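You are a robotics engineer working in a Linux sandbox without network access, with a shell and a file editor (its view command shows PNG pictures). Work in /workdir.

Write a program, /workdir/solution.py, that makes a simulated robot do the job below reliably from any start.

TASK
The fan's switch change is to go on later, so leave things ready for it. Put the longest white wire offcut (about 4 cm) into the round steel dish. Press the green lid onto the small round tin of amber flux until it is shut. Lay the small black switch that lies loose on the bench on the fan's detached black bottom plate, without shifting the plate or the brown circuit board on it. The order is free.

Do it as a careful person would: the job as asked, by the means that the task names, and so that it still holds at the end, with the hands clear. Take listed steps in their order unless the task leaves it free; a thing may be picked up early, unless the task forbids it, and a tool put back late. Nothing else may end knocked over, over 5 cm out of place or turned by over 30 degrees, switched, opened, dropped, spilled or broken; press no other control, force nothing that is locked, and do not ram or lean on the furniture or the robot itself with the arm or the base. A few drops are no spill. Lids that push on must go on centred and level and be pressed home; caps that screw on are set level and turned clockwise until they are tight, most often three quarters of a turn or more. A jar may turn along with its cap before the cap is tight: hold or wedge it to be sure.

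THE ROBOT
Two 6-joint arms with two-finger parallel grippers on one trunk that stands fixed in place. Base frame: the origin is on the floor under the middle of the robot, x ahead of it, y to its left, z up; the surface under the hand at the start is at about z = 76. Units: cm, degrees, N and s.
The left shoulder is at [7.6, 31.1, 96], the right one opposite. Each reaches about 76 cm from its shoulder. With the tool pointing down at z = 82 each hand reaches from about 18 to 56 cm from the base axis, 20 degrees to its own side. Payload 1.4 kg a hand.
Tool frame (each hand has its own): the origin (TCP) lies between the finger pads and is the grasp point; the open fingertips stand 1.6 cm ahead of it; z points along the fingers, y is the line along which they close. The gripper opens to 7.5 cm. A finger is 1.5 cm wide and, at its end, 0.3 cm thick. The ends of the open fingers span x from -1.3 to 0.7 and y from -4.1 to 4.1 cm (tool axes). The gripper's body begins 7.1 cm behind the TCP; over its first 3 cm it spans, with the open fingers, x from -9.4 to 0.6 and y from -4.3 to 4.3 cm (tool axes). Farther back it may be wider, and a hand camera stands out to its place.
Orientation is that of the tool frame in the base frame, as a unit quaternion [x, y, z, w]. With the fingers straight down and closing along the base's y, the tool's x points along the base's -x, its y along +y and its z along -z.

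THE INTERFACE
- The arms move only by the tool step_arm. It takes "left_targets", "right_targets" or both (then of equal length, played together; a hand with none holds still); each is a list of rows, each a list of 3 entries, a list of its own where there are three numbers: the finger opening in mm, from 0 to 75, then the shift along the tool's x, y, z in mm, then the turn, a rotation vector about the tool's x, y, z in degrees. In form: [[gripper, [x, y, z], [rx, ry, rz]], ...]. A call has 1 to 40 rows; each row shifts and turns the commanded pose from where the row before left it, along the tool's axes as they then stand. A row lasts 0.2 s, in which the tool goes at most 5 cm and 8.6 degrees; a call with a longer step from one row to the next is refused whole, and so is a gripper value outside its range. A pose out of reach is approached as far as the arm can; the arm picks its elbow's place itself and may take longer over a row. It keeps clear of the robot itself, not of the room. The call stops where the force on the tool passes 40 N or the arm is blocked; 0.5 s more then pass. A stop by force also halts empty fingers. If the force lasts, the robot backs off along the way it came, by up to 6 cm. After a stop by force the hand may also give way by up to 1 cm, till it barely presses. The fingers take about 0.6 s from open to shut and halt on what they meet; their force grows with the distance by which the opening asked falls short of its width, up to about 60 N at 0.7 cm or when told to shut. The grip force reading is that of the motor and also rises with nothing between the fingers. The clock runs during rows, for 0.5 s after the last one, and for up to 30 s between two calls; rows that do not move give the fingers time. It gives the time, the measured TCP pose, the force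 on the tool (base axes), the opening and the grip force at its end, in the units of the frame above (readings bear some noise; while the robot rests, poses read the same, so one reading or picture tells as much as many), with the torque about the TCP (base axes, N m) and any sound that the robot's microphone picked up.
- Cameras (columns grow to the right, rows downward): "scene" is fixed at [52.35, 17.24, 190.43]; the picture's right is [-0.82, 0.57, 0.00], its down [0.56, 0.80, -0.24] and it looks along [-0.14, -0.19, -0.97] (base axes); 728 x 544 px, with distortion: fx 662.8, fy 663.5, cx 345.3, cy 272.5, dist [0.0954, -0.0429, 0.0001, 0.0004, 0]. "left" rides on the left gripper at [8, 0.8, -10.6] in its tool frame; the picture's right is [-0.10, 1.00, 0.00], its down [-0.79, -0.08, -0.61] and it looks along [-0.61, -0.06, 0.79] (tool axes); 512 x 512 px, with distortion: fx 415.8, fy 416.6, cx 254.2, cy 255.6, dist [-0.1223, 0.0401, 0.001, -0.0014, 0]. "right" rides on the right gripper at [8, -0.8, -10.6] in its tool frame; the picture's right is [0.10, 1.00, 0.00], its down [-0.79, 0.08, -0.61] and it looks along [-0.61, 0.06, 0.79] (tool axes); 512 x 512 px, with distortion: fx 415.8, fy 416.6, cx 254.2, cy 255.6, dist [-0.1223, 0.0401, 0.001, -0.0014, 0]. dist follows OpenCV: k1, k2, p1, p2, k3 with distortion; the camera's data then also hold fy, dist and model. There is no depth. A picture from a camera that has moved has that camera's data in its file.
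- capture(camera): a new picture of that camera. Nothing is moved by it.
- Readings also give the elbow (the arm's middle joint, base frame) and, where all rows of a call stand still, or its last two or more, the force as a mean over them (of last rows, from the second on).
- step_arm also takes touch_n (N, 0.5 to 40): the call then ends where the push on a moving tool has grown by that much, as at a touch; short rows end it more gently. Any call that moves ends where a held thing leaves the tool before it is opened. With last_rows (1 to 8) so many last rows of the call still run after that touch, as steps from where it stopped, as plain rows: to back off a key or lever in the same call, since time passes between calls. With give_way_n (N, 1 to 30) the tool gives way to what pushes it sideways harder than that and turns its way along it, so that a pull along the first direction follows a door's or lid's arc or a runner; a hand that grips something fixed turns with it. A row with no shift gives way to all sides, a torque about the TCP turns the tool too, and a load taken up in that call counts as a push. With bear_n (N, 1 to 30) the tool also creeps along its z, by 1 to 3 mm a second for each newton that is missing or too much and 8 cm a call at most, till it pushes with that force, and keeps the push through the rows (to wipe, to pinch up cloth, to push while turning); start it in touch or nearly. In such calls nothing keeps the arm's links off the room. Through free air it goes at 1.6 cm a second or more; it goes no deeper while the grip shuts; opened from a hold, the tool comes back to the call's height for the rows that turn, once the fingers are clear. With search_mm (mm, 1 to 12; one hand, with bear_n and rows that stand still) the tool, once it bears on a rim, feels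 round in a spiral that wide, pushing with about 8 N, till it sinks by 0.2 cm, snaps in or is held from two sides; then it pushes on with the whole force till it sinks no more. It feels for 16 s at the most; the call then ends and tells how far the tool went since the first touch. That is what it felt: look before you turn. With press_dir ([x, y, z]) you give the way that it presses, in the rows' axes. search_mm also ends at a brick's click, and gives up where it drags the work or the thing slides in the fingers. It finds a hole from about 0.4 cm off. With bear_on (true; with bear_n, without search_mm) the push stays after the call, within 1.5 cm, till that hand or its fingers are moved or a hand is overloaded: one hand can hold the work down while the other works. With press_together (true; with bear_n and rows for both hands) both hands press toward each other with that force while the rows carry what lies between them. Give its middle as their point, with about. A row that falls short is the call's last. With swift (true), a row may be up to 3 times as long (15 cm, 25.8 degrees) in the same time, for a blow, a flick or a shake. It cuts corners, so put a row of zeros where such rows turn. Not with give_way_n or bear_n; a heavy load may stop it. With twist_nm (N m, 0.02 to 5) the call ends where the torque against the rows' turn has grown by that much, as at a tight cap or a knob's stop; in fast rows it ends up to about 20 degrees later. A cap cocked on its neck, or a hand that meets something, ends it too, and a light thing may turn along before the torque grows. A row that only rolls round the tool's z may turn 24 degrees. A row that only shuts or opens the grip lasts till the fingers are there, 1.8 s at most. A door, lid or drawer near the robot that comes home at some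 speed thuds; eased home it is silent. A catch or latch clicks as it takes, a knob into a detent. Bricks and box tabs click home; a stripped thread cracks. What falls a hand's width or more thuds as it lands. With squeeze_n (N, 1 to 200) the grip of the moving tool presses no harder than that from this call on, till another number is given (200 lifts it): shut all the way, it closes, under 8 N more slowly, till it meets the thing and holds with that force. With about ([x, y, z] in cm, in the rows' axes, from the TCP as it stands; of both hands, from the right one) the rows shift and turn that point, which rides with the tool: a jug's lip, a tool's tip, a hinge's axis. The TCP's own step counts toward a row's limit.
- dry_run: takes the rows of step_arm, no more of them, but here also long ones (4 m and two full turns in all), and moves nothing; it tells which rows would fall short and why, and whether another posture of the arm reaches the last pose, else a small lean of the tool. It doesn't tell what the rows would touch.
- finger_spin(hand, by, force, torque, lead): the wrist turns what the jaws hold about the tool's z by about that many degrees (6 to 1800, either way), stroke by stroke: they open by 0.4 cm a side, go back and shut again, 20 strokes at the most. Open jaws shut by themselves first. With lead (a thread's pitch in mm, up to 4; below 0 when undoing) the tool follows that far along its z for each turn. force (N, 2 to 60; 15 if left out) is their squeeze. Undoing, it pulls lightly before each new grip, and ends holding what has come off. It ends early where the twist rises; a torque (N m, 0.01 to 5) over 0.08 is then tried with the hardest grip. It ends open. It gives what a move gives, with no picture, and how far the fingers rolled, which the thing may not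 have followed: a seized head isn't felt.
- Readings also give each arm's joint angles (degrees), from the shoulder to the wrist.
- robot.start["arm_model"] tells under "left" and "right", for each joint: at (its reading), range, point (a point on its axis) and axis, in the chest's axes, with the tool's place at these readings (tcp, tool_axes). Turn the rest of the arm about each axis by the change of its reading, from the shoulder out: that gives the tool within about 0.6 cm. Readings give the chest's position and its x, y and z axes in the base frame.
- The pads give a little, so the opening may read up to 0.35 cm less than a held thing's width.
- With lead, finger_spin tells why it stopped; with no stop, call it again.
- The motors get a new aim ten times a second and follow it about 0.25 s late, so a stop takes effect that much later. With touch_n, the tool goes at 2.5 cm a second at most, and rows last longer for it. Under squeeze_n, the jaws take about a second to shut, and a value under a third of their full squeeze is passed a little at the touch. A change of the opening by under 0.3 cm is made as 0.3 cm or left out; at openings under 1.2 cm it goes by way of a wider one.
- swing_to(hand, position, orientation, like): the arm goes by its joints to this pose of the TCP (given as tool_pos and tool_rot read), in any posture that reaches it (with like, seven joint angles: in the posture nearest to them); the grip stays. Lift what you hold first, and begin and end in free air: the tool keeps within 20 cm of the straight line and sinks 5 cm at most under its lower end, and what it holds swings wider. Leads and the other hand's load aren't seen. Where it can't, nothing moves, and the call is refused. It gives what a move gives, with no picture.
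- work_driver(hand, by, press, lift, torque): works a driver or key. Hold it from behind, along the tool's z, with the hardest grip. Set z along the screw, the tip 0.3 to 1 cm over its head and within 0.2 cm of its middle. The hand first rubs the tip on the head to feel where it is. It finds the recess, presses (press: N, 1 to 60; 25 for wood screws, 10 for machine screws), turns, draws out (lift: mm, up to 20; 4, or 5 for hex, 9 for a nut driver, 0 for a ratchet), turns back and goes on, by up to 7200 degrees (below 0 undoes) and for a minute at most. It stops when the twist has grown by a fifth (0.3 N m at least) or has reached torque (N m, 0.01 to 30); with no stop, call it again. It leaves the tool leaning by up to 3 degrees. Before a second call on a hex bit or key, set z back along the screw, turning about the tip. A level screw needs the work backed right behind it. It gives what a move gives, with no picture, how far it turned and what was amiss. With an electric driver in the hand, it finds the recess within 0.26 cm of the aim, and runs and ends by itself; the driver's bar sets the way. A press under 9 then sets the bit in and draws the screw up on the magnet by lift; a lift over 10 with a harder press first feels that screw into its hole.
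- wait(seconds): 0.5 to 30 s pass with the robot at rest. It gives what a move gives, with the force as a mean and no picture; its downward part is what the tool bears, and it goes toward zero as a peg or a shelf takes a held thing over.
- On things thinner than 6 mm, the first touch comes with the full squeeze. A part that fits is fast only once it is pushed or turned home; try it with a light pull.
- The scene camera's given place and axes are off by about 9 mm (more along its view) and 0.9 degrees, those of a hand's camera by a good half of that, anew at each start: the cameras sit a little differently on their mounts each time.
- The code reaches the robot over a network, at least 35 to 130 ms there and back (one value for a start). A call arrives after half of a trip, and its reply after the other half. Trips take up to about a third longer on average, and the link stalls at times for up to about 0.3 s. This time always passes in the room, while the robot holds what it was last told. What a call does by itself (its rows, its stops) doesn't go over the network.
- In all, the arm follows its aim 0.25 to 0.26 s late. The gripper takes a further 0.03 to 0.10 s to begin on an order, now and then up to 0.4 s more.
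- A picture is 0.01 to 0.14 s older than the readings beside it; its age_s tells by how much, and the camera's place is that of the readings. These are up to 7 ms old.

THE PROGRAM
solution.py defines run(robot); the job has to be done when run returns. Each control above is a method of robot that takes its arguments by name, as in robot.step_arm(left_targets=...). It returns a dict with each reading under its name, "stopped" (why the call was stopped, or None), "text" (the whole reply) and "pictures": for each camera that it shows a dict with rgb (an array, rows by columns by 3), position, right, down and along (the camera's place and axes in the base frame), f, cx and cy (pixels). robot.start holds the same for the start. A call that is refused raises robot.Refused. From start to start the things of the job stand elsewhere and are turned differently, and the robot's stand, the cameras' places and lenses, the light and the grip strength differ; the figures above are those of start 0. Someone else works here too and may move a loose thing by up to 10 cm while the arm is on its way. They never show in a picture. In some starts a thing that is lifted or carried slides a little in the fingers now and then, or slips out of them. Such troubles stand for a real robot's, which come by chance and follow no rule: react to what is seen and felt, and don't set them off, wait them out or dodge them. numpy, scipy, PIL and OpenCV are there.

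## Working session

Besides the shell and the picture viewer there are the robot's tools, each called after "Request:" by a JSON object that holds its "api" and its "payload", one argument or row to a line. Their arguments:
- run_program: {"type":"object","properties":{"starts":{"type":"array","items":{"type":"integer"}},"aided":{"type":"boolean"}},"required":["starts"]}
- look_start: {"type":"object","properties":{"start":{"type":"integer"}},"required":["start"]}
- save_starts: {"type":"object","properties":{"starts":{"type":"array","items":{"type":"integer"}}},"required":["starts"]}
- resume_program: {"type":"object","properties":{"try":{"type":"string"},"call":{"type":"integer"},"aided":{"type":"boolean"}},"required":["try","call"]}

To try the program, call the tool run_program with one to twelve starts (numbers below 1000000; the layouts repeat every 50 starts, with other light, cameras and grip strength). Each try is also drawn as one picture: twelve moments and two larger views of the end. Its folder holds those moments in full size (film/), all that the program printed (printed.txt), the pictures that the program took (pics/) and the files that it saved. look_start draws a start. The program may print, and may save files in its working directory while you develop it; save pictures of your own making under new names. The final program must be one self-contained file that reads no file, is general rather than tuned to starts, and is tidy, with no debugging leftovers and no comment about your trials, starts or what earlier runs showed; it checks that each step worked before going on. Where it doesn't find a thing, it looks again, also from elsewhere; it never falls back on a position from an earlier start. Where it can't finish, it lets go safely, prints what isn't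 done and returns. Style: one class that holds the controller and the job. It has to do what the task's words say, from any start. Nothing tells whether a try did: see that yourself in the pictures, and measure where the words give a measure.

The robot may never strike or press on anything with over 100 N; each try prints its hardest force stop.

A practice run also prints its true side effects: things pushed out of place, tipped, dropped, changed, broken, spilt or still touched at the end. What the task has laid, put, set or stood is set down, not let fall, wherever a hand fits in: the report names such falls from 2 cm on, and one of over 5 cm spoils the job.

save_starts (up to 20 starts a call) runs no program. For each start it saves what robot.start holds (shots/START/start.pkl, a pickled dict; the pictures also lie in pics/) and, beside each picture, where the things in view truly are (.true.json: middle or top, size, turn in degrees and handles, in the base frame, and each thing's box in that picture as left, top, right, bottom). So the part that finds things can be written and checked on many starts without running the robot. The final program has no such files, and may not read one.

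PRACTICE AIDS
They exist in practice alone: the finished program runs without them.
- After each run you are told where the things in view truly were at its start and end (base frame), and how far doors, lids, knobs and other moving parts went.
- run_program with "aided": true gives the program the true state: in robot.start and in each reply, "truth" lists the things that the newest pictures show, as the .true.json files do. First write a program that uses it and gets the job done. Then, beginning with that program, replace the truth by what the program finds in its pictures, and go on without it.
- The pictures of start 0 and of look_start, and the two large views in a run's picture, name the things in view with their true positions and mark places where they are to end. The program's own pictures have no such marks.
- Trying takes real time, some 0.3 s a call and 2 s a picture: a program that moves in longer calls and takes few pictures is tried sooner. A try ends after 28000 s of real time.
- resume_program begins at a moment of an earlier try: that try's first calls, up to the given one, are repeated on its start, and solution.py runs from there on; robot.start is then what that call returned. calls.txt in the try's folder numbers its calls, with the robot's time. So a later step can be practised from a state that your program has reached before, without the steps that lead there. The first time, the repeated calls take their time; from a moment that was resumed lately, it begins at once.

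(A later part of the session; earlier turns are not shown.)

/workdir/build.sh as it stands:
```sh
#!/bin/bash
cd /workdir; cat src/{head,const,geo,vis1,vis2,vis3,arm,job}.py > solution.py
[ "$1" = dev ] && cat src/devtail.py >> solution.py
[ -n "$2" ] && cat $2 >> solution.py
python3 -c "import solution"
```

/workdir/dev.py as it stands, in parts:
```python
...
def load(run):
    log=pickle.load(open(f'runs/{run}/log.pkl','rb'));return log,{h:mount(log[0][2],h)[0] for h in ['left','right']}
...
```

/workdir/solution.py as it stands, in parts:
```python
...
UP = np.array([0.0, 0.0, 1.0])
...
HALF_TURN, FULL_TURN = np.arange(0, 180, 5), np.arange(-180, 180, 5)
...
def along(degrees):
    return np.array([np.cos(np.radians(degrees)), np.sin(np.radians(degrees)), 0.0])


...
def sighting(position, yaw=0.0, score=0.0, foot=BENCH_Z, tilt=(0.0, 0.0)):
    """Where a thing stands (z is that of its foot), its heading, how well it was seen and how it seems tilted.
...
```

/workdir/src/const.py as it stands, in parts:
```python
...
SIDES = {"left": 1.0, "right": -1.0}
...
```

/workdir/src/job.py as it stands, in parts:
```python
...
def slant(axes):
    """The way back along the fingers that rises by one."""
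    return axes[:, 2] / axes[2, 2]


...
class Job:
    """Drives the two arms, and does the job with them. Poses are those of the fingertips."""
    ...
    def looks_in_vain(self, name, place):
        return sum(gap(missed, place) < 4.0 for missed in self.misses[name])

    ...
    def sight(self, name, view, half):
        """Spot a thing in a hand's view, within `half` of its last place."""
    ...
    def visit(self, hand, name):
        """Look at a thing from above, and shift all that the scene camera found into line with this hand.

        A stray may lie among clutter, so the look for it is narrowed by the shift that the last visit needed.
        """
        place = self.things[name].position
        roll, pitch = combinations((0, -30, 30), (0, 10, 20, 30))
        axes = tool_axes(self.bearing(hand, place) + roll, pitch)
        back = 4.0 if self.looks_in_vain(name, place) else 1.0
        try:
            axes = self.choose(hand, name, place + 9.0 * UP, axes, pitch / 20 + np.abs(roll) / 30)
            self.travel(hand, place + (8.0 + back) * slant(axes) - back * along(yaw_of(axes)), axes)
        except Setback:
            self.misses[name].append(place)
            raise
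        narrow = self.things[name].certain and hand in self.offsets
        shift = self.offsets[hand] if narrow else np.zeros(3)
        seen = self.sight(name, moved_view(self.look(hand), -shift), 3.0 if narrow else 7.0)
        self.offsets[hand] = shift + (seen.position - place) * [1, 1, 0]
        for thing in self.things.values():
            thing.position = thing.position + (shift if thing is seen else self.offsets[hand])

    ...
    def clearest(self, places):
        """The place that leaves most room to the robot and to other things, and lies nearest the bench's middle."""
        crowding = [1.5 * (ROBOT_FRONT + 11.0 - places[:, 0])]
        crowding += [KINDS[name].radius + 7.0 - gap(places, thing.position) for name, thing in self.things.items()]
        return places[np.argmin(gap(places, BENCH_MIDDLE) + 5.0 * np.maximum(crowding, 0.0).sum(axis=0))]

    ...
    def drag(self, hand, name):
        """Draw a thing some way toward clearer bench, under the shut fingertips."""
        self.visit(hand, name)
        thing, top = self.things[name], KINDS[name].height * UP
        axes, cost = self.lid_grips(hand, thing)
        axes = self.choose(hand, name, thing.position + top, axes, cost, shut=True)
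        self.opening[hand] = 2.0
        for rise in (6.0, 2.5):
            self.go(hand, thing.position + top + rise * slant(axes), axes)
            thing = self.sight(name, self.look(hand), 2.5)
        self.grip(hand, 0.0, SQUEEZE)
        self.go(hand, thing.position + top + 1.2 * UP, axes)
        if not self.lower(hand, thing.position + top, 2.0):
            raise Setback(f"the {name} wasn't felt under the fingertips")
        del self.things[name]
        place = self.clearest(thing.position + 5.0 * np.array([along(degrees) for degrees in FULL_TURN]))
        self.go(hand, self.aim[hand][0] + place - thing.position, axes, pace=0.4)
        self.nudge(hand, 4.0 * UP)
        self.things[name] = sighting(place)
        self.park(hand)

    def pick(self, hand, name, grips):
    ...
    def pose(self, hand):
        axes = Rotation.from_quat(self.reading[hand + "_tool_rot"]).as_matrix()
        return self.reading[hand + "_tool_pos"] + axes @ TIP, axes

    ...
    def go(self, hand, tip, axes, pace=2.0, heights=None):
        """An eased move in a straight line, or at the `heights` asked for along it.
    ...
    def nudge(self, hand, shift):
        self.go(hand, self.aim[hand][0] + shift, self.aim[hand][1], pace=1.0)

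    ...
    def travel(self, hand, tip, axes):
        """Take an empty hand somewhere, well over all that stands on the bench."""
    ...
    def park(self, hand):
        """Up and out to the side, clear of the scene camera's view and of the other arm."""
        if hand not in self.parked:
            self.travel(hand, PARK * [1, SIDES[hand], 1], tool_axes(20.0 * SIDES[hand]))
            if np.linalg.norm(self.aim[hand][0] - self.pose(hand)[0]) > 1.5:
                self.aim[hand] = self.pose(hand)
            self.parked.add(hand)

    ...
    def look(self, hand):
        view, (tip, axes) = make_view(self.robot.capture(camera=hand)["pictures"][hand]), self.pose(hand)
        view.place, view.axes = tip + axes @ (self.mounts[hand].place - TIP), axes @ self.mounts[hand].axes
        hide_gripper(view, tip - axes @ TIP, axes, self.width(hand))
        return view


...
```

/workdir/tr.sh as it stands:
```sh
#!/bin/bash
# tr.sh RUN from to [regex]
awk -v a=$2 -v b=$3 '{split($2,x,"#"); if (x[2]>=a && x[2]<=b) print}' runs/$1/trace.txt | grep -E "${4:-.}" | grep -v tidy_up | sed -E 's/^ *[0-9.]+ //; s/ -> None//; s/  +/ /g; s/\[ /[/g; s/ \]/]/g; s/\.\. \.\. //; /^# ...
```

```bash
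cd /workdir && ./tr.sh 024_start23 0 210 'survey|XX|choose left wire|search' 260; echo; ./tr.sh 024_start19 60 90 'survey|XX|choose' 260; echo;  ./tr.sh 024_start5 100 160 . 200
```

```text
#3 survey plate [59. -6.8 76.] y21 s0.87; dish [53.8 26.8 76.] y0 s0.81; lid [21.8 -9.8 76.] y0 s0.44; tin [27.6 25.4 76.] y0 s0.97; wire [42.32 6.76 76.] y90 s0.58; switch [38.2 -13. 76.] y0 s0.13
#3 choose left wire [42.32 6.76 85.] -> <-33,10,0>
#6 choose left wire [44.38 5.73 76.4] -> <-32,-0,0>
#10 XX sight Setback("the wire isn't where it was")
#13 survey plate [59. -6.8 76.] y21 s0.87; dish [54. 27. 76.] y0 s0.81; lid [21.8 -9.8 76.] y0 s0.44; tin [27.6 25.4 76.] y0 s0.97; wire [45.2 11.4 76.] y0 s0.00; switch [38.2 -13. 76.] y0 s0.13
#85 survey plate [59. -6.8 76.] y21 s0.87; dish [54. 27. 76.] y0 s0.81; lid [21.8 -9.8 76.] y0 s0.45; tin [27.6 25.4 76.] y0 s0.97; wire [45.2 11.4 76.] y0 s0.00
#178 survey plate [59. -6.8 76.] y21 s0.83; dish [53.8 26.8 76.] y0 s0.81; lid [27.2 25.4 76.] y0 s0.44; tin [26. -31.6 76.] y0 s0.48; wire [45.2 11.4 76.] y0 s0.00
#178 choose left wire [45.2 11.4 85.] -> <-25,10,0>
#181 XX sight Setback("the wire isn't where it was")
#184 survey plate [59. -6.8 76.] y21 s0.82; dish [53.8 26.8 76.] y0 s0.81; lid [27.2 25.4 76.] y0 s0.44; tin [26.2 -31.6 76.] y0 s0.49; wire [45.2 11.4 76.] y0 s0.00
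#184 choose left wire [45.2 11.4 85.] -> <-25,10,0>
#187 XX sight Setback("the wire isn't where it was")
#190 survey plate [59. -6.8 76.] y21 s0.83; dish [54. 27. 76.] y0 s0.81; lid [27.2 25.6 76.] y0 s0.44; tin [26.2 -31.6 76.] y0 s0.49; wire [47.38 -4.81 76.] y93 s0.38
#190 choose left wire [47.38 -4.81 85.] -> <-40,30,0>
#193 XX sight Setback("the wire isn't where it was")
#196 survey plate [59. -6.8 76.] y21 s0.82; dish [53.8 26.8 76.] y0 s0.80; lid [27.2 25.4 76.] y0 s0.44; tin [26.2 -31.6 76.] y0 s0.49; wire [47.38 -4.77 76.] y93 s0.38
#205 search wire 
#205 choose left wire [46.69 11.8 85.] -> <-24,10,0>
#208 choose left wire [47.19 10.72 76.4] -> <-25,-0,0>

#69 survey plate [65. -10.7 76.] y21 s0.95; dish [60.2 22.4 76.] y0 s0.66; lid [45. -4.6 76.] y0 s0.41; tin [28.8 1. 76.] y0 s1.03; switch [24.25 11.15 76.] y0 s0.13
#69 choose left switch [24.25 11.15 85.] -> <-46,-0,0>
#72 XX sight Setback("the switch isn't where it was")
#75 survey plate [65.3 -10.7 76.] y21 s0.96; dish [60.2 22.4 76.] y0 s0.66; lid [45. -4.6 76.] y0 s0.41; tin [28.8 1. 76.] y0 s1.02; switch [40.3 -22.45 76.] y0 s0.11
#75 choose right lid [45. -4.6 85.] -> <33,10,-0>
#78 choose right lid [44.81 -5.6 76.54] -> <32,5,-0>
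#82 XX sight Setback("the lid isn't where it was")
#85 survey plate [65. -10.7 76.] y21 s0.96; dish [60.2 22.4 76.] y0 s0.66; lid [38.6 -1.2 76.] y0 s0.44; tin [28.8 1. 76.] y0 s1.02; switch [40.3 -22.45 76.] y0 s0.11
#85 choose right switch [40.3 -22.45 85.] -> <12,0,0>
#88 choose right plate [61.22 -8.19 80.] -> <22,32,0>
#88 choose right switch [40.04 -23.54 76.] -> <-75,15,0>

#101 sight switch view 7.00 -> [48.53 -17.45 76.] y155 s0.55 TRUE [47.4, -18.5, 76.7] y150.0 t16
#101 choose right plate [65.46 -6.14 80.] -> <22,40,-0>
#101 choose right switch [48.53 -17.45 76.] -> <-25,30,0>
#103 sight switch view 2.50 -> [48.62 -18.12 76.] y150 s0.47 TRUE [47.4, -18.5, 76.7] y150.0 t16
#105 sight switch view 2.50 -> [48.26 -18.3 76.] y150 s0.54 TRUE [47.4, -18.5, 76.7] y150.0 t16
#107 sight switch view 2.50 -> [48.08 -18.26 76.] y155 s0.48 TRUE [47.4, -18.5, 76.7] y150.0 t16
#118 lower right [48.08 -18.26 76.] 1.50 -> True tip [48.07 -18.28 76.89] lag 1.24 w 3.33 F 6.4
#118 sight switch view 2.50 -> [47.31 -17.94 76.] y155 s0.46 TRUE [47.4, -18.5, 76.7] y150.0 t16
#121 sight switch view 2.50 -> [47.99 -17.9 76.] y155 s0.53 TRUE [47.4, -18.5, 76.7] y150.0 t16
#123 sight switch view 2.50 -> [47.54 -18.03 76.] y155 s0.43 TRUE [47.4, -18.5, 76.7] y150.0 t16
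#136 lower right [47.54 -18.03 76.48] 1.50 -> True tip [47.61 -18. 76.94] lag 1.31 w 3.33 F 6.8
#136 sight switch view 2.50 -> [47.72 -18.08 76.] y155 s0.46 TRUE [47.4, -18.5, 76.7] y150.0 t16
#140 pick right switch .. tip [47.31 -18.25 79.34] lag -0.67 w 1.33 F -2.3
#140 choose right plate [65.46 -6.14 80.] -> <22,40,-0>
#141 carry right [61.28 -7.81 83.3] <22,40,-0> tip [61.32 -7.79 83.88] lag 0.58 w 1.33 F 0.4
#142 XX sight Setback("the plate isn't where it was")
#143 carry right [47.62 -18. 80.2] <-25,30,-0> tip [47.62 -17.8 79.83] lag -0.38 w 1.33 F -2.5
#156 lower right [47.62 -18. 77.] 1.50 -> True tip [47.67 -18.06 76.88] lag 1.23 w 1.33 F 5.9
#159 release right tip [47.14 -18.25 79.54] lag -0.60 w 2.73 F -5.2
#159 set_down right [47.62 -18. 77.] <-25,30,-0> tip [47.14 -18.25 79.54] lag -0.60 w 2.73 F -5.2
```

```bash
cd /workdir && python3 - <<'EOF'
def sub(f,a,b):
    s=open(f).read(); assert s.count(a)==1,(f,a,s.count(a)); open(f,'w').write(s.replace(a,b))
J='src/job.py'
sub(J,'''        place = self.clearest(thing.position + 5.0 * np.array([along(degrees) for degrees in FULL_TURN]))
        self.go(hand, self.aim[hand][0] + place - thing.position, axes, pace=0.4)
        self.nudge(hand, 4.0 * UP)
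        self.things[name] = sighting(place)
        self.park(hand)
''','''        way = self.clearest(thing.position + 6.5 * np.array([along(yaw) for yaw in FULL_TURN])) - thing.position
        self.go(hand, self.aim[hand][0] + way, axes, pace=0.4)
        self.nudge(hand, 4.0 * UP)
        self.things[name] = sighting(thing.position + way / 2)
        self.travel(hand, self.things[name].position + 9.0 * slant(axes), axes)
        self.things[name] = sighting(self.sight(name, self.look(hand), 5.0).position)
        self.park(hand)
''')
sub(J,'''        A stray may lie among clutter, so the look for it is narrowed by the shift that the last visit needed.
''','''        A stray may lie among clutter, so the first look for it is narrowed by the shift that the last visit needed.
''')
sub(J,'''        back = 4.0 if self.looks_in_vain(name, place) else 1.0
''','''        first = not self.looks_in_vain(name, place)
        back = 1.0 if first else 4.0
''')
sub(J,"narrow = self.things[name].certain and hand in self.offsets","narrow = first and self.things[name].certain and hand in self.offsets")
EOF
./build.sh dev && awk 'length>120' solution.py | head -0; sed -n '/def fetch/,/def pick/p' src/job.py
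```

```text
    def fetch(self, hand, name, grips, relay_grips=None):
        """Take a thing in this hand. If it can't get at it, the other hand first lays it between the two.

        From a place where two tries have come to nothing, it is first dragged away.
        """
        self.need(name)
        place = self.things[name].position
        self.fetched_from[name].append(place)
        if sum(gap(place, earlier) < 2.0 for earlier in self.fetched_from[name]) in (3, 5):
            self.drag(self.nearer_hand(place), name)
        try:
            self.pick(hand, name, grips)
        except OutOfReach:
            self.park(hand)
            self.relay(next(side for side in SIDES if side != hand), name, relay_grips or grips)
            self.pick(hand, name, grips)

    def relay(self, hand, name, grips):
        self.pick(hand, name, grips)
        place, axes = self.clear_spot(), turn(-self.load.tilt) @ self.load.home[1]
        self.set_down(hand, place, turn(np.radians(self.bearing(hand, place) - yaw_of(axes)) * UP) @ axes)
        self.things[name] = sighting(place)
        self.park(hand)

    def drag(self, hand, name):
        """Draw a thing some way toward clearer bench, under the shut fingertips."""
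        self.visit(hand, name)
        thing, top = self.things[name], KINDS[name].height * UP
        axes, cost = self.lid_grips(hand, thing)
        axes = self.choose(hand, name, thing.position + top, axes, cost, shut=True)
        self.opening[hand] = 2.0
        for rise in (6.0, 2.5):
            self.go(hand, thing.position + top + rise * slant(axes), axes)
            thing = self.sight(name, self.look(hand), 2.5)
        self.grip(hand, 0.0, SQUEEZE)
        self.go(hand, thing.position + top + 1.2 * UP, axes)
        if not self.lower(hand, thing.position + top, 2.0):
            raise Setback(f"the {name} wasn't felt under the fingertips")
        del self.things[name]
        way = self.clearest(thing.position + 6.5 * np.array([along(yaw) for yaw in FULL_TURN])) - thing.position
        self.go(hand, self.aim[hand][0] + way, axes, pace=0.4)
        self.nudge(hand, 4.0 * UP)
        self.things[name] = sighting(thing.position + way / 2)
        self.travel(hand, self.things[name].position + 9.0 * slant(axes), axes)
        self.things[name] = sighting(self.sight(name, self.look(hand), 5.0).position)
        self.park(hand)

    def pick(self, hand, name, grips):
```

Request:
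{"api": "run_program", "payload": {
  "starts": [107],
  "aided": true
}}

```text
start 107: the program ran to its end; ended at 205 s after 170 calls; force stops 0; side effects: none; picture: runs/025_start107/film.png
truly, at the start (base frame, cm): white wire offcut middle [35.5, 17.1, 76.2], turned -73.0 degrees; screw dish middle [55.0, 22.0, 78.1], turned -90.0 degrees; flux tin lid middle [25.5, -12.8, 76.4], turned 66.0 degrees; flux tin middle [22.8, 9.6, 76.9], turned -167.0 degrees; new power switch middle [43.4, -24.7, 76.7], turned -101.0 degrees; fan bottom plate middle [60.4, -11.4, 78.7], turned -68.0 degrees; new power switch button middle [43.1, -26.3, 76.4], slid to -0.0 (shut 0.0, open 0.3); torch slider middle [23.1, -35.5, 79.2], slid to 0.0 (shut 0.0, open 0.7); yellow torch middle [24.9, -35.5, 77.5], turned -90.0 degrees; red meter lead middle [50.3, 40.4, 76.3]; worn power switch button middle [58.1, -22.8, 80.7], slid to -0.0 (shut 0.0, open 0.3); worn power switch middle [58.9, -21.4, 80.5], turned -118.0 degrees; red battery connector middle [61.1, -12.2, 80.7], turned -68.0 degrees; fan speed slider middle [60.5, -21.9, 81.2], slid to 0.0 (shut 0.0, open 0.5); red battery wire middle [62.3, -11.0, 81.5]; black battery wire middle [61.1, -8.9, 79.6]
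truly, at the end (base frame, cm): white wire offcut middle [54.3, 22.7, 77.6], turned -9.0 degrees; screw dish middle [55.0, 22.0, 78.1], turned -90.0 degrees; flux tin lid middle [22.9, 9.5, 77.6], turned 68.0 degrees; flux tin middle [22.9, 9.5, 76.9], turned -167.0 degrees; new power switch middle [55.9, -8.2, 80.7], turned -158.0 degrees; fan bottom plate middle [60.4, -11.4, 78.7], turned -68.0 degrees; soldering iron plug middle [25.3, -50.8, 81.0], turned -90.0 degrees; soldering iron switch middle [24.9, -43.5, 80.0], turned to -12.0 degrees (shut -12.0, open 12.0); power strip plug middle [34.3, -50.8, 81.0], turned -90.0 degrees; power strip switch middle [34.0, -43.5, 80.0], turned to 12.0 degrees (shut -12.0, open 12.0); torch charging plug middle [28.8, -35.1, 79.7], turned -90.0 degrees; torch slider middle [23.1, -35.5, 79.2], slid to 0.0 (shut 0.0, open 0.7); yellow torch middle [24.9, -35.5, 77.5], turned -90.0 degrees; power strip cord middle [44.5, -43.5, 79.0]; red meter lead middle [50.3, 40.4, 76.3]; charger lead middle [51.5, -36.1, 77.8]
truly, parts that move: new power switch button slides from 0 (shut) to 3 (open) mm: -0 at the start, -0 to -0 on the way, -0 at the end; torch slider slides from 0 (shut) to 7 (open) mm: 0 at the start, 0 to 0 on the way, 0 at the end; worn power switch button slides from 0 (shut) to 3 (open) mm: -0 at the start, -0 to -0 on the way, -0 at the end; fan speed slider slides from 0 (shut) to 5 (open) mm: 0 at the start, 0 to 0 on the way, 0 at the end; voltmeter dial turns from 0 (shut) to 90 (open) degrees: 0 at the start, 0 to 0 on the way, 0 at the end; soldering iron switch turns from -12 (shut) to 12 (open) degrees: -12 at the start, -12 to -12 on the way, -12 at the end; power strip switch turns from -12 (shut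) to 12 (open) degrees: 12 at the start, 12 to 12 on the way, 12 at the end; night lamp slider slides from 0 (shut) to 5 (open) mm: 0 at the start, 0 to 0 on the way, 0 at the end
Done.
["101:the lid isn't where it was"] t 205.2 calls 171 real 164
```

```bash
cd /workdir && cat res.py; sed -n 116,126p runs/023_start107/calls.txt | cut -c1-160
```

```text
def resumed(robot, runname, n):
    log = pickle.load(open(f'/workdir/runs/{runname}/log.pkl', 'rb'))
    R = _Rec(robot); R.start = log[0][2]; J = Job(R)
    for name, k, r in log[1:n + 1]:
        J.reading.update(r)
        for h in SIDES:
            for g, s, w in k.get(h + '_targets', []):
                tip, ax = J.aim[h]; p = tip - ax @ TIP + ax @ np.array(s) / 10; ax = ax @ turn(np.radians(w)); J.aim[h] = p + ax @ TIP, ax; J.opening[h] = g / 10
    J.reading.update({k: v for k, v in robot.start.items() if k.startswith(('left_', 'right_'))})
    return R, J
def lt(R, J, h, tag=''):
    L, T = R.truth.get('flux tin lid'), R.truth.get('flux tin')
    print(tag, 'tip', J.pose(h)[0], 'aim', J.aim[h][0] - J.pose(h)[0], 'F', np.array(J.reading[h + '_wrist_force']), 'l-t', np.subtract(L['centre'], T['centre']), 't', L['tilt'], 'tin', T['centre'], 'SNAP' * J.snapped)
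116 140.7 s step_arm
117 142.8 s step_arm
118 144.2 s step_arm
119 148.1 s step_arm
120 149.6 s step_arm
121 154.1 s step_arm
122 154.2 s capture
123 159.3 s step_arm
124 160.3 s step_arm
125 160.5 s capture
126 162.3 s step_arm
```

```bash
cd /workdir && cat > ex_res.py <<'EOF'

_run = run
def run(robot):
    log = pickle.load(open('/workdir/runs/023_start107/log.pkl', 'rb'))
    class P:
        Refused = robot.Refused
        start = dict(log[0][2])
        def __getattr__(s, n): return getattr(robot, n)
    _init = Job.__init__
    def init(self, r):
        _init(self, r)
        for n, k, rep in log[1:122]: self.reading.update(rep)
        self.aim = {h: self.pose(h) for h in SIDES}; self.done = {'wire', 'switch'}
    Job.__init__ = init
    _run(P())
EOF
./build.sh dev ex_res.py
```

```text
(no output)
```

Request:
{"api": "resume_program", "payload": {
  "try": "023_start107",
  "call": 121,
  "aided": true
}}

```text
start 107: the program ran to its end; ended at 354 s after 146 calls; force stops 0; side effects: none; picture: runs/026_start107/film.png
truly, at the start (base frame, cm): white wire offcut middle [35.5, 17.1, 76.2], turned -73.0 degrees; screw dish middle [55.0, 22.0, 78.1], turned -90.0 degrees; flux tin lid middle [25.5, -12.8, 76.4], turned 66.0 degrees; flux tin middle [22.8, 9.6, 76.9], turned -167.0 degrees; new power switch middle [43.4, -24.7, 76.7], turned -101.0 degrees; fan bottom plate middle [60.4, -11.4, 78.7], turned -68.0 degrees; new power switch button middle [43.1, -26.3, 76.4], slid to -0.0 (shut 0.0, open 0.3); torch slider middle [23.1, -35.5, 79.2], slid to 0.0 (shut 0.0, open 0.7); yellow torch middle [24.9, -35.5, 77.5], turned -90.0 degrees; red meter lead middle [50.3, 40.4, 76.3]; worn power switch button middle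 [58.1, -22.8, 80.7], slid to -0.0 (shut 0.0, open 0.3); worn power switch middle [58.9, -21.4, 80.5], turned -118.0 degrees; red battery connector middle [61.1, -12.2, 80.7], turned -68.0 degrees; fan speed slider middle [60.5, -21.9, 81.2], slid to 0.0 (shut 0.0, open 0.5); red battery wire middle [62.3, -11.0, 81.5]; black battery wire middle [61.1, -8.9, 79.6]
truly, at the end (base frame, cm): white wire offcut middle [54.3, 22.6, 77.6], turned -9.0 degrees; screw dish middle [55.0, 22.0, 78.1], turned -90.0 degrees; flux tin lid middle [22.9, 9.5, 77.6], turned 92.0 degrees; flux tin middle [22.9, 9.5, 76.9], turned -167.0 degrees; new power switch middle [55.9, -8.1, 80.7], turned -155.0 degrees; fan bottom plate middle [60.4, -11.4, 78.7], turned -68.0 degrees; soldering iron plug middle [25.3, -50.8, 81.0], turned -90.0 degrees; soldering iron switch middle [24.9, -43.5, 80.0], turned to -12.0 degrees (shut -12.0, open 12.0); power strip plug middle [34.3, -50.8, 81.0], turned -90.0 degrees; power strip switch middle [34.0, -43.5, 80.0], turned to 12.0 degrees (shut -12.0, open 12.0); torch slider middle [23.1, -35.5, 79.2], slid to 0.0 (shut 0.0, open 0.7); torch charging plug middle [28.8, -35.1, 79.7], turned -90.0 degrees; yellow torch middle [24.9, -35.5, 77.5], turned -90.0 degrees; power strip cord middle [44.5, -43.5, 79.0]; red meter lead middle [50.3, 40.4, 76.3]; soldering iron cord middle [36.4, -54.6, 66.2]
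truly, parts that move: new power switch button slides from 0 (shut) to 3 (open) mm: -0 at the start, -0 to -0 on the way, -0 at the end; torch slider slides from 0 (shut) to 7 (open) mm: 0 at the start, 0 to 0 on the way, 0 at the end; worn power switch button slides from 0 (shut) to 3 (open) mm: -0 at the start, -0 to -0 on the way, -0 at the end; fan speed slider slides from 0 (shut) to 5 (open) mm: 0 at the start, 0 to 0 on the way, 0 at the end; voltmeter dial turns from 0 (shut) to 90 (open) degrees: 0 at the start, 0 to 0 on the way, 0 at the end; night lamp slider slides from 0 (shut) to 5 (open) mm: 0 at the start, 0 to 0 on the way, 0 at the end; soldering iron switch turns from -12 (shut) to 12 (open) degrees: -12 at the start, -12 to -12 on the way, -12 at the end; power strip switch turns from -12 (shut) to 12 (open) degrees: 12 at the start, 12 to 12 on the way, 12 at the end
Done.
['9:the left arm fell short', '15:the left hand has no safe way to the lid', '25:the right arm fell short', '34:the left arm fell short', '40:the left hand has no safe way to the lid', '48:the right arm fell short'] t 353.6 calls 147 real 146
```

```bash
cd /workdir && ./tr.sh 026_start107 0 150 . 200
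```

```text
#3 survey plate [59.9 -10.7 76.] y21 s1.01; dish [54.6 22.2 76.] y0 s0.71; lid [22.2 4. 76.] y0 s0.44; tin [22.4 10. 76.] y0 s1.02
#3 choose left lid [22.2 4. 85.] -> <-58,-0,0>
#6 sight lid view 7.00 -> [21.99 1.16 76.22] y0 s0.94 t[-2.9 -1.81] TRUE [22.7, 3.7, 76.4] y91.0 t0
#6 choose left lid [21.99 1.16 76.22] -> <-76,3,1>
#8 sight lid view 2.50 -> [21.92 1.01 76.04] y0 s0.95 t[-4.4 -1.66] TRUE [22.7, 3.7, 76.4] y91.0 t0
#9 !! ["left hand out of reach, approached as far as the arm can: row 3 (row 3: the arm would meet the robot's body; short by 0.4 cm and 0.0 degrees)"]
#9 XX pick Setback('the left arm fell short')
#12 survey plate [59.9 -10.7 76.] y21 s1.01; dish [54.6 22.2 76.] y0 s0.71; lid [22.2 4. 76.] y0 s0.44; tin [22.4 10. 76.] y0 s1.02
#12 choose left lid [22.2 4. 85.] -> <-58,-0,0>
#15 sight lid view 7.00 -> [21.97 1.19 76.18] y0 s0.96 t[-3.61 -1.79] TRUE [22.7, 3.7, 76.4] y91.0 t0
#15 XX choose OutOfReach('the left hand has no safe way to the lid')
#17 choose right lid [21.97 1.19 85.18] -> <63,0,0>
#20 sight lid view 7.00 -> [21.92 4.62 76.33] y0 s1.00 t[2.44 4.23] TRUE [22.7, 3.7, 76.4] y91.0 t0
#20 choose right lid [21.92 4.62 76.33] -> <65,0,5>
#22 sight lid view 2.50 -> [21.65 4.65 76.02] y0 s1.00 t[2.16 2.93] TRUE [22.7, 3.7, 76.4] y91.0 t0
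#24 sight lid view 2.50 -> [21.8 4.57 75.93] y0 s0.99 t[1.86 3.22] TRUE [22.7, 3.7, 76.4] y91.0 t0
#25 !! ["right hand out of reach, approached as far as the arm can: row 1 (row 1: the arm would meet the robot's body; short by 0.4 cm and 0.0 degrees)"]
#25 XX pick Setback('the right arm fell short')
#28 survey plate [59.9 -10.7 76.] y21 s0.97; dish [54.6 22.2 76.] y0 s0.71; lid [22.2 4.2 76.] y0 s0.44; tin [22.4 10. 76.] y0 s1.03
#28 choose left lid [22.2 4.2 85.] -> <-58,-0,0>
#31 sight lid view 7.00 -> [21.96 1.24 76.26] y0 s0.93 t[-2.8 -2.18] TRUE [22.7, 3.7, 76.4] y91.0 t0
#31 choose left lid [21.96 1.24 77.06] -> <-106,-0,0>
#33 sight lid view 2.50 -> [21.64 1.11 75.97] y0 s0.98 t[-3.87 -2.5] TRUE [22.7, 3.7, 76.4] y91.0 t0
#34 !! ["left hand out of reach, approached as far as the arm can: row 2 (row 2: the arm would meet the robot's body; short by 0.8 cm and 0.0 degrees)"]
#34 XX drag Setback('the left arm fell short')
#37 survey plate [59.9 -10.7 76.] y21 s0.97; dish [54.6 22.2 76.] y0 s0.71; lid [22.2 4. 76.] y0 s0.44; tin [22.4 10. 76.] y0 s1.02
#37 choose left lid [22.2 4. 85.] -> <-58,-0,0>
#40 sight lid view 7.00 -> [21.93 1.21 76.23] y0 s0.94 t[-3.24 -2.1] TRUE [22.7, 3.7, 76.4] y91.0 t0
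#40 XX choose OutOfReach('the left hand has no safe way to the lid')
#42 choose right lid [21.93 1.21 85.23] -> <33,0,0>
#45 sight lid view 7.00 -> [22.13 4.72 76.12] y0 s0.93 t[2.79 3.28] TRUE [22.7, 3.7, 76.4] y91.0 t0
#45 choose right lid [22.13 4.72 76.12] -> <80,2,4>
#47 sight lid view 2.50 -> [21.65 4.73 75.92] y0 s1.00 t[3.53 1.39] TRUE [22.7, 3.7, 76.4] y91.0 t0
#48 !! ["right hand out of reach, approached as far as the arm can: row 3 (row 3: the arm would meet the robot's body; short by 0.9 cm and 0.0 degrees)"]
#48 XX pick Setback('the right arm fell short')
#51 survey plate [59.9 -10.7 76.] y21 s0.97; dish [54.6 22.2 76.] y0 s0.72; lid [22.2 4. 76.] y0 s0.44; tin [22.4 10. 76.] y0 s1.02
#51 choose left lid [22.2 4. 85.] -> <-58,-0,0>
#54 sight lid view 7.00 -> [21.97 1.24 76.18] y0 s0.95 t[-3.44 -1.7] TRUE [22.7, 3.7, 76.4] y91.0 t0
#54 choose left lid [21.97 1.24 76.98] -> <-121,20,0>
#56 sight lid view 2.50 -> [22.13 1.17 76.51] y0 s0.84 t[-4.82 -3.04] TRUE [22.7, 3.7, 76.4] y91.0 t0
#58 sight lid view 2.50 -> [21.87 1.26 76.42] y0 s0.70 t[-4.73 -2.79] TRUE [22.7, 3.7, 76.4] y91.0 t0
#67 lower left [21.87 1.26 77.22] 2.00 -> True tip [21.79 1.57 77.33] lag 0.66 w 0.00 F 8.6
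#73 sight lid view 5.00 -> [26.67 -0.78 76.65] y0 s1.00 t[-4.14 -2.65] TRUE [27.0, 1.7, 76.4] y91.0 t0
#75 drag left lid tip [24.57 48.48 98.96] lag 0.56 w 7.45 F -3.0
#75 choose left lid [26.67 -0.78 85.] -> <-56,-0,0>
#78 sight lid view 7.00 -> [26.39 -0.61 76.13] y0 s1.00 t[-1.35 -1.1] TRUE [27.0, 1.7, 76.4] y91.0 t0
#78 choose left lid [26.39 -0.61 76.13] -> <-86,21,1>
#80 sight lid view 2.50 -> [26.66 -0.69 76.81] y0 s1.00 t[-4.08 -2.54] TRUE [27.0, 1.7, 76.4] y91.0 t0
#82 sight lid view 2.50 -> [26.38 -0.57 76.76] y0 s1.00 t[-3.79 -2.48] TRUE [27.0, 1.7, 76.4] y91.0 t0
#84 sight lid view 2.50 -> [26.28 -0.45 76.66] y0 s0.98 t[-3.79 -2.82] TRUE [27.0, 1.7, 76.4] y91.0 t0
#93 lower left [26.28 -0.45 76.66] 1.50 -> True tip [26.25 -0.27 76.87] lag 0.66 w 7.45 F 10.2
#93 sight lid view 2.50 -> [26.28 -0.45 76.17] y0 s0.98 t[-3.78 -2.81] TRUE [27.0, 1.7, 76.4] y91.0 t0
#97 pick left lid .. tip [26.18 0.51 79.25] lag -0.66 w 5.75 F -2.2
#98 carry left [22.07 5.42 82.8] <-85,24,2> tip [21.91 5.98 82.47] lag -0.33 w 5.75 F -0.9
#99 sight tin view 5.00 -> [22.39 7.33 76.49] y0 s0.61 t[-4.09 -2.2] TRUE [22.8, 9.6, 76.9] y-167.0 t0
#105 lid_over_rim left [22.39 7.33 78.29] -> [22.07 8.16 81.98 -0.06 -0.03] [22.38 7.3 78.33] tip [22.14 7.47 82.45] lag -0.30 w 5.71 F -0.5 TRUE lid-tin [-0.1 0.5 5.] t1 askew 0.5
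#109 lid_over_rim left [22.38 7.3 78.33] -> [22.36 7.31 80.94 -0.07 -0.03] [22.34 7.39 78.27] tip [22.44 6.62 81.42] lag -0.33 w 5.71 F 0.0 TRUE lid-tin [0.2 -0.3 4.] t1 askew 0.5
#112 lid_over_rim left [22.34 7.39 78.27] -> [22.26 7.38 80.1 -0.08 -0.04] [22.29 7.41 78.28] tip [22.33 6.7 80.6] lag -0.09 w 5.71 F 0.7 TRUE lid-tin [0.1 -0.2 3.1] t1 askew 0.7
#120 lower left [22.29 6.85 78.77] 1.20 -> True tip [22.32 6.83 79.42] lag 0.73 w 5.71 F 1.4 TRUE lid-tin [0. -0.1 2.] t1
#123 release left tip [22.15 7.14 83.25] lag 0.06 w 7.11 F -4.6 TRUE lid-tin [-0.2 0.2 1.1] t9
#123 seat_lid left tip [22.15 7.14 83.25] lag 0.06 w 7.11 F -4.6
#124 sight lid view 2.50 -> [22.3 7.37 78.14] y0 s1.00 t[-12.09 -8.51] TRUE [22.6, 9.8, 78.0] y95.0 t9
#136 lower left [22.32 7.1 79.07] 1.50 -> True tip [22.38 6.95 79.27] lag 1.26 w 0.00 F 8.4 TRUE lid-tin [-0.1 0. 1.1] t8
#142 !! ['heard: snap']
#144 press_lid left tip [22.35 7.71 82.36] lag 0.14 w 0.00 F -2.5 TRUE lid-tin [0. 0. 0.7] t0
#144 shut_tin 
```

```bash
cd /workdir && ls && cat build.sh && wc -l src/*.py && grep -n "shut" src/job.py | head -60
```

```text
an1.py
base.py
bp.py
build.sh
dev.py
e1.py
e2.py
e3.py
ex.py
ex_.py
ex_drag.py
ex_res.py
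fing.py
inj.py
inj_.py
kin.py
lg.py
mont.py
ortho.py
pics
probe.py
res.py
runs
shots
solution.py
src
src_v1
src_v2
src_v3
src_v4
start0
t1.py
t10.py
t11.py
t12.py
t13.py
t14.py
t15.py
t16.py
t17.py
t18.py
t19.py
t2.py
t20.py
t21.py
t22.py
t23.py
t24.py
t25.py
t26.py
t27.py
t28.py
t29.py
t3.py
t30.py
t31.py
t32.py
t33.py
t34.py
t35.py
t36.py
t37.py
t38.out
t38.py
t39.py
t4.py
t40.py
t41.py
t42.py
t43.py
t44.py
t5.py
t6.py
t7.py
t8.py
t9.py
tab.py
tr.sh
v
vo.py
#!/bin/bash
cd /workdir; cat src/{head,const,geo,vis1,vis2,vis3,arm,job}.py > solution.py
[ "$1" = dev ] && cat src/devtail.py >> solution.py
[ -n "$2" ] && cat $2 >> solution.py
python3 -c "import solution"
   45 src/arm.py
   66 src/const.py
   64 src/devtail.py
  133 src/geo.py
   12 src/head.py
  697 src/job.py
   78 src/vis1.py
  219 src/vis2.py
   55 src/vis3.py
 1369 total
63:                 "lid": (self.shut_tin, "the flux tin is not shut")}
101:    def shut_tin(self):
299:    def effort(self, hand, name, tip, axes, shut=False):
309:        return strain + 6.0 * self.overlap(hand_points(tip, axes, 0.0 if shut else KINDS[name].opening), targets)
311:    def choose(self, hand, name, tip, axes, cost, shut=False):
312:        cost = cost + self.effort(hand, name, tip, axes, shut)
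318:        """Fingers across the wire; it turns into line as they shut."""
391:        """Draw a thing some way toward clearer bench, under the shut fingertips."""
395:        axes = self.choose(hand, name, thing.position + top, axes, cost, shut=True)
525:        """Press on the lid's middle with shut fingertips till it snaps home.
```

```bash
cd /workdir && cat src/head.py src/const.py src/arm.py
```

```text
"""Leave the bench ready for the fan's switch change.

The longest white wire offcut goes into the steel dish, the loose switch onto the fan's bottom plate, and the
green lid is pressed onto the flux tin. The scene camera tells roughly where things are; a hand's own camera
and the touch of the bench bring the fingers onto them. Units are cm, degrees and N, in the base frame.
"""
from itertools import product
from types import SimpleNamespace

import cv2
import numpy as np
from scipy.spatial.transform import Rotation

BENCH_Z = 76.0
UP = np.array([0.0, 0.0, 1.0])
MIRROR = np.array([1.0, -1.0, 1.0])
SIDES = {"left": 1.0, "right": -1.0}
HALF_TURN, FULL_TURN = np.arange(0, 180, 5), np.arange(-180, 180, 5)

# The hand, in tool axes (y from a finger's inner face): the fingertips, the outline of a finger as the
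# hand's camera sees it, and points that span the bulk of a finger and of the camera's underside.
TIP = np.array([0.0, 0.0, 1.6])
FINGER = np.array([[-3.6, 0.06, -2.1], [-0.66, -0.04, 1.45], [0.5, 0.0, 1.6],
                   [0.62, 0.21, 1.59], [0.72, 0.65, -1.25], [0.85, 1.7, -4.0]])
FINGER_BULK = np.array([[x, y, z]
                        for z, back, thick in ((1.6, -0.7, 0.3), (0.2, -1.9, 0.5), (-1.3, -3.1, 0.7), (-2.7, -4.3, 1.2),
                                               (-4.0, -5.6, 1.7), (-5.0, -6.9, 2.2), (-6.0, -8.1, 2.6),
                                               (-7.1, -9.4, 2.8))
                        for x in (back, back / 2, 0.8) for y in (0.0, thick)])
CAMERA_BULK = np.array([[x, y, -8.8] for x in (5.5, 9.0) for y in (-2.3, 0.0, 2.3)])

# The lid's profile (radius, height over its lower edge), the tin's rim, the dish and the offcut.
LID_PROFILE = np.array([[2.88, 0.0], [2.88, 0.6], [2.72, 0.8]])
RIM_RADIUS, RIM_HEIGHT = 2.67, 1.8
DISH_RADIUS, DISH_HEIGHT, DISH_FLOOR = 7.4, 4.1, 1.5
WIRE_LENGTH, WIRE_RADIUS = 3.7, 0.22
WIRE_SHAPE = np.array(list(product((-1, 1), (-1, 1), (0,)))) * [WIRE_LENGTH / 2, WIRE_RADIUS, 0.0]

# The switch (x toward the button, from where it is gripped): body, bright cover, flange and button.
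# It rests on its pins, a side or its cover (roll, dip of the button, how much such a match counts),
# with its axis SWITCH_MIDDLE over the ground.
SWITCH_PARTS = [np.array(list(product((-1.08, 0.3), (-0.49, 0.49), (-0.35, 0.44)))),
                np.array(list(product((-0.88, 0.3), (-0.5, 0.5), (0.42,)))),
                np.array(list(product((0.33, 0.43), (-0.7, 0.7), (-0.4, 0.6)))),
                np.array([[x, 0.38 * np.cos(a), 0.38 * np.sin(a)]
                          for x in (1.0, 1.7) for a in np.arange(8) * np.pi / 4])]
SWITCH_DIP, SWITCH_MIDDLE = 16.0, 0.6
SWITCH_RESTS = ((0, SWITCH_DIP, 1.0), (90, -9.0, 0.92), (-90, -9.0, 0.92), (180, -6.0, 0.88))

# The bottom plate in its own axes (z over the bench): its outline where the fan and the board leave it
# free, lines along the board and across the raised housing, the housing's corner with the three vents
# in it, and the clear patch beside them.
PLATE_OUTLINE = np.array([[x, y, 1.2] for x, y in (
    (9.8, -3.0), (9.9, 0.0), (9.65, 4.0), (9.05, 8.1), (4.5, 9.55), (0.0, 10.15),
    (-4.5, 9.6), (-9.1, 8.15), (-9.85, 4.0), (-10.15, 0.0), (-9.7, -4.0), (-8.7, -7.0))])
BOARD_LINE = np.array([[2.0, -4.2, 4.2], [-4.0, -9.0, 4.2]])
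HOUSING_LINE = np.array([[-3.5, -3.0, 3.7], [-3.5, 6.0, 3.7]])
HOUSING_CORNER = np.array([[-3.0, 7.6, 4.0], [-7.4, 7.6, 4.0], [-7.4, 2.5, 4.0]])
VENTS = [np.array([[x, y + side, 4.0] for x, side in ((-6.4, -0.16), (-6.4, 0.16), (-7.15, 0.16),
                                                      (-7.15, -0.16), (-6.4, -0.16))])
         for y in (6.1, 5.41, 4.72)]
CLEAR_PATCH = np.array([-3.5, 4.6, 4.0])

# Where to look for small things, large things and fallen things (middle, half sizes), and what the hands keep
# clear of: the robot's front, and the torch and the sockets (how far to the plate's right they begin, how high).
NEAR_AREA = (np.array([39.0, 0.0]), np.array([20.0, 40.0]))
FAR_AREA = (np.array([50.0, 0.0]), np.array([22.0, 36.0]))
WHOLE_AREA = (np.array([45.0, 0.0]), np.array([26.0, 35.0]))
ROBOT_FRONT, ROBOT_TOP = 16.5, 88.0
CLUTTER = ((20.5, 5.0), (33.0, 11.5))

BENCH_MIDDLE = np.array([34.0, 0.0, BENCH_Z])
PARK = np.array([25.0, 48.0, 98.4])
TRAVEL_Z = BENCH_Z + 13.0
SQUEEZE = 15.0
PRESS_FORCE, PRESS_DEPTH = 33.0, 3.0
MOST_EFFORT = 15.0
TRIES = 8


# What an arm can reach

def arm_pose(model, joints):
    """Fingertip positions, tool axes and Jacobians (chest's axes) for rows of joint angles in degrees."""
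    rotation, shift = np.tile(np.eye(3), (len(joints), 1, 1)), np.zeros((len(joints), 3))
    hinges = []
    for axis, point, angle in zip(model["axis"], model["point"], np.radians(joints - model["at"]).T):
        axis, point = rotation @ axis, rotation @ point + shift
        hinge = turn(axis * angle[:, None])
        rotation, shift = hinge @ rotation, point + np.einsum("nij,nj->ni", hinge, shift - point)
        hinges.append((axis, point))
    axes = rotation @ np.transpose(model["tool_axes"])
    tips = rotation @ model["tcp"] + shift + axes @ TIP
    columns = [np.hstack([np.cross(axis, tips - point), 20 * axis]) for axis, point in hinges]
    return tips, axes, np.stack(columns, axis=-1)


def arm_strain(model, tip, axes):
    """How near its limits the arm is with the fingertips at `tip` (chest's axes), for rows of tool axes.

    0 is at ease; out of reach is infinite.
    """
    shoulder, wrist = np.array(model["point"])[[0, 4]]
    joints = np.tile(np.array(model["at"], float), (len(axes), 1))
    joints[:, 0] += model["axis"][0][2] * wrap(heading(tip - shoulder) - heading(wrist - shoulder))
    joints[:, -1] = 0.0
    low, high = np.transpose(model["range"])
    for _ in range(25):
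        tips, now, jacobian = arm_pose(model, joints)
        error = np.hstack([tip - tips, 20 * turn_between(now, axes)])[..., None]
        across = np.swapaxes(jacobian, 1, 2)
        step = np.degrees(np.linalg.solve(across @ jacobian + np.eye(7), across @ error)[..., 0])
        joints = np.clip(joints + step / np.maximum(np.abs(step).max(axis=1, keepdims=True) / 25, 1), low, high)
    room = np.minimum(joints - low, high - joints)
    room[:, 3] = (room[:, 3] - 12) / 2
    room = room[:, high > low].min(axis=1)
    return np.where((np.abs(error).max(axis=(1, 2)) < 0.1) & (room > 2), (np.maximum(20 - room, 0) / 10) ** 2, np.inf)


def hand_points(tip, axes, opening):
    """Points that span the hand's bulk, for rows of tool axes."""
    finger = FINGER_BULK + [0, opening / 2, 0]
    return tip + (np.vstack([finger, finger * MIRROR, CAMERA_BULK]) - TIP) @ np.swapaxes(axes, -1, -2)
```

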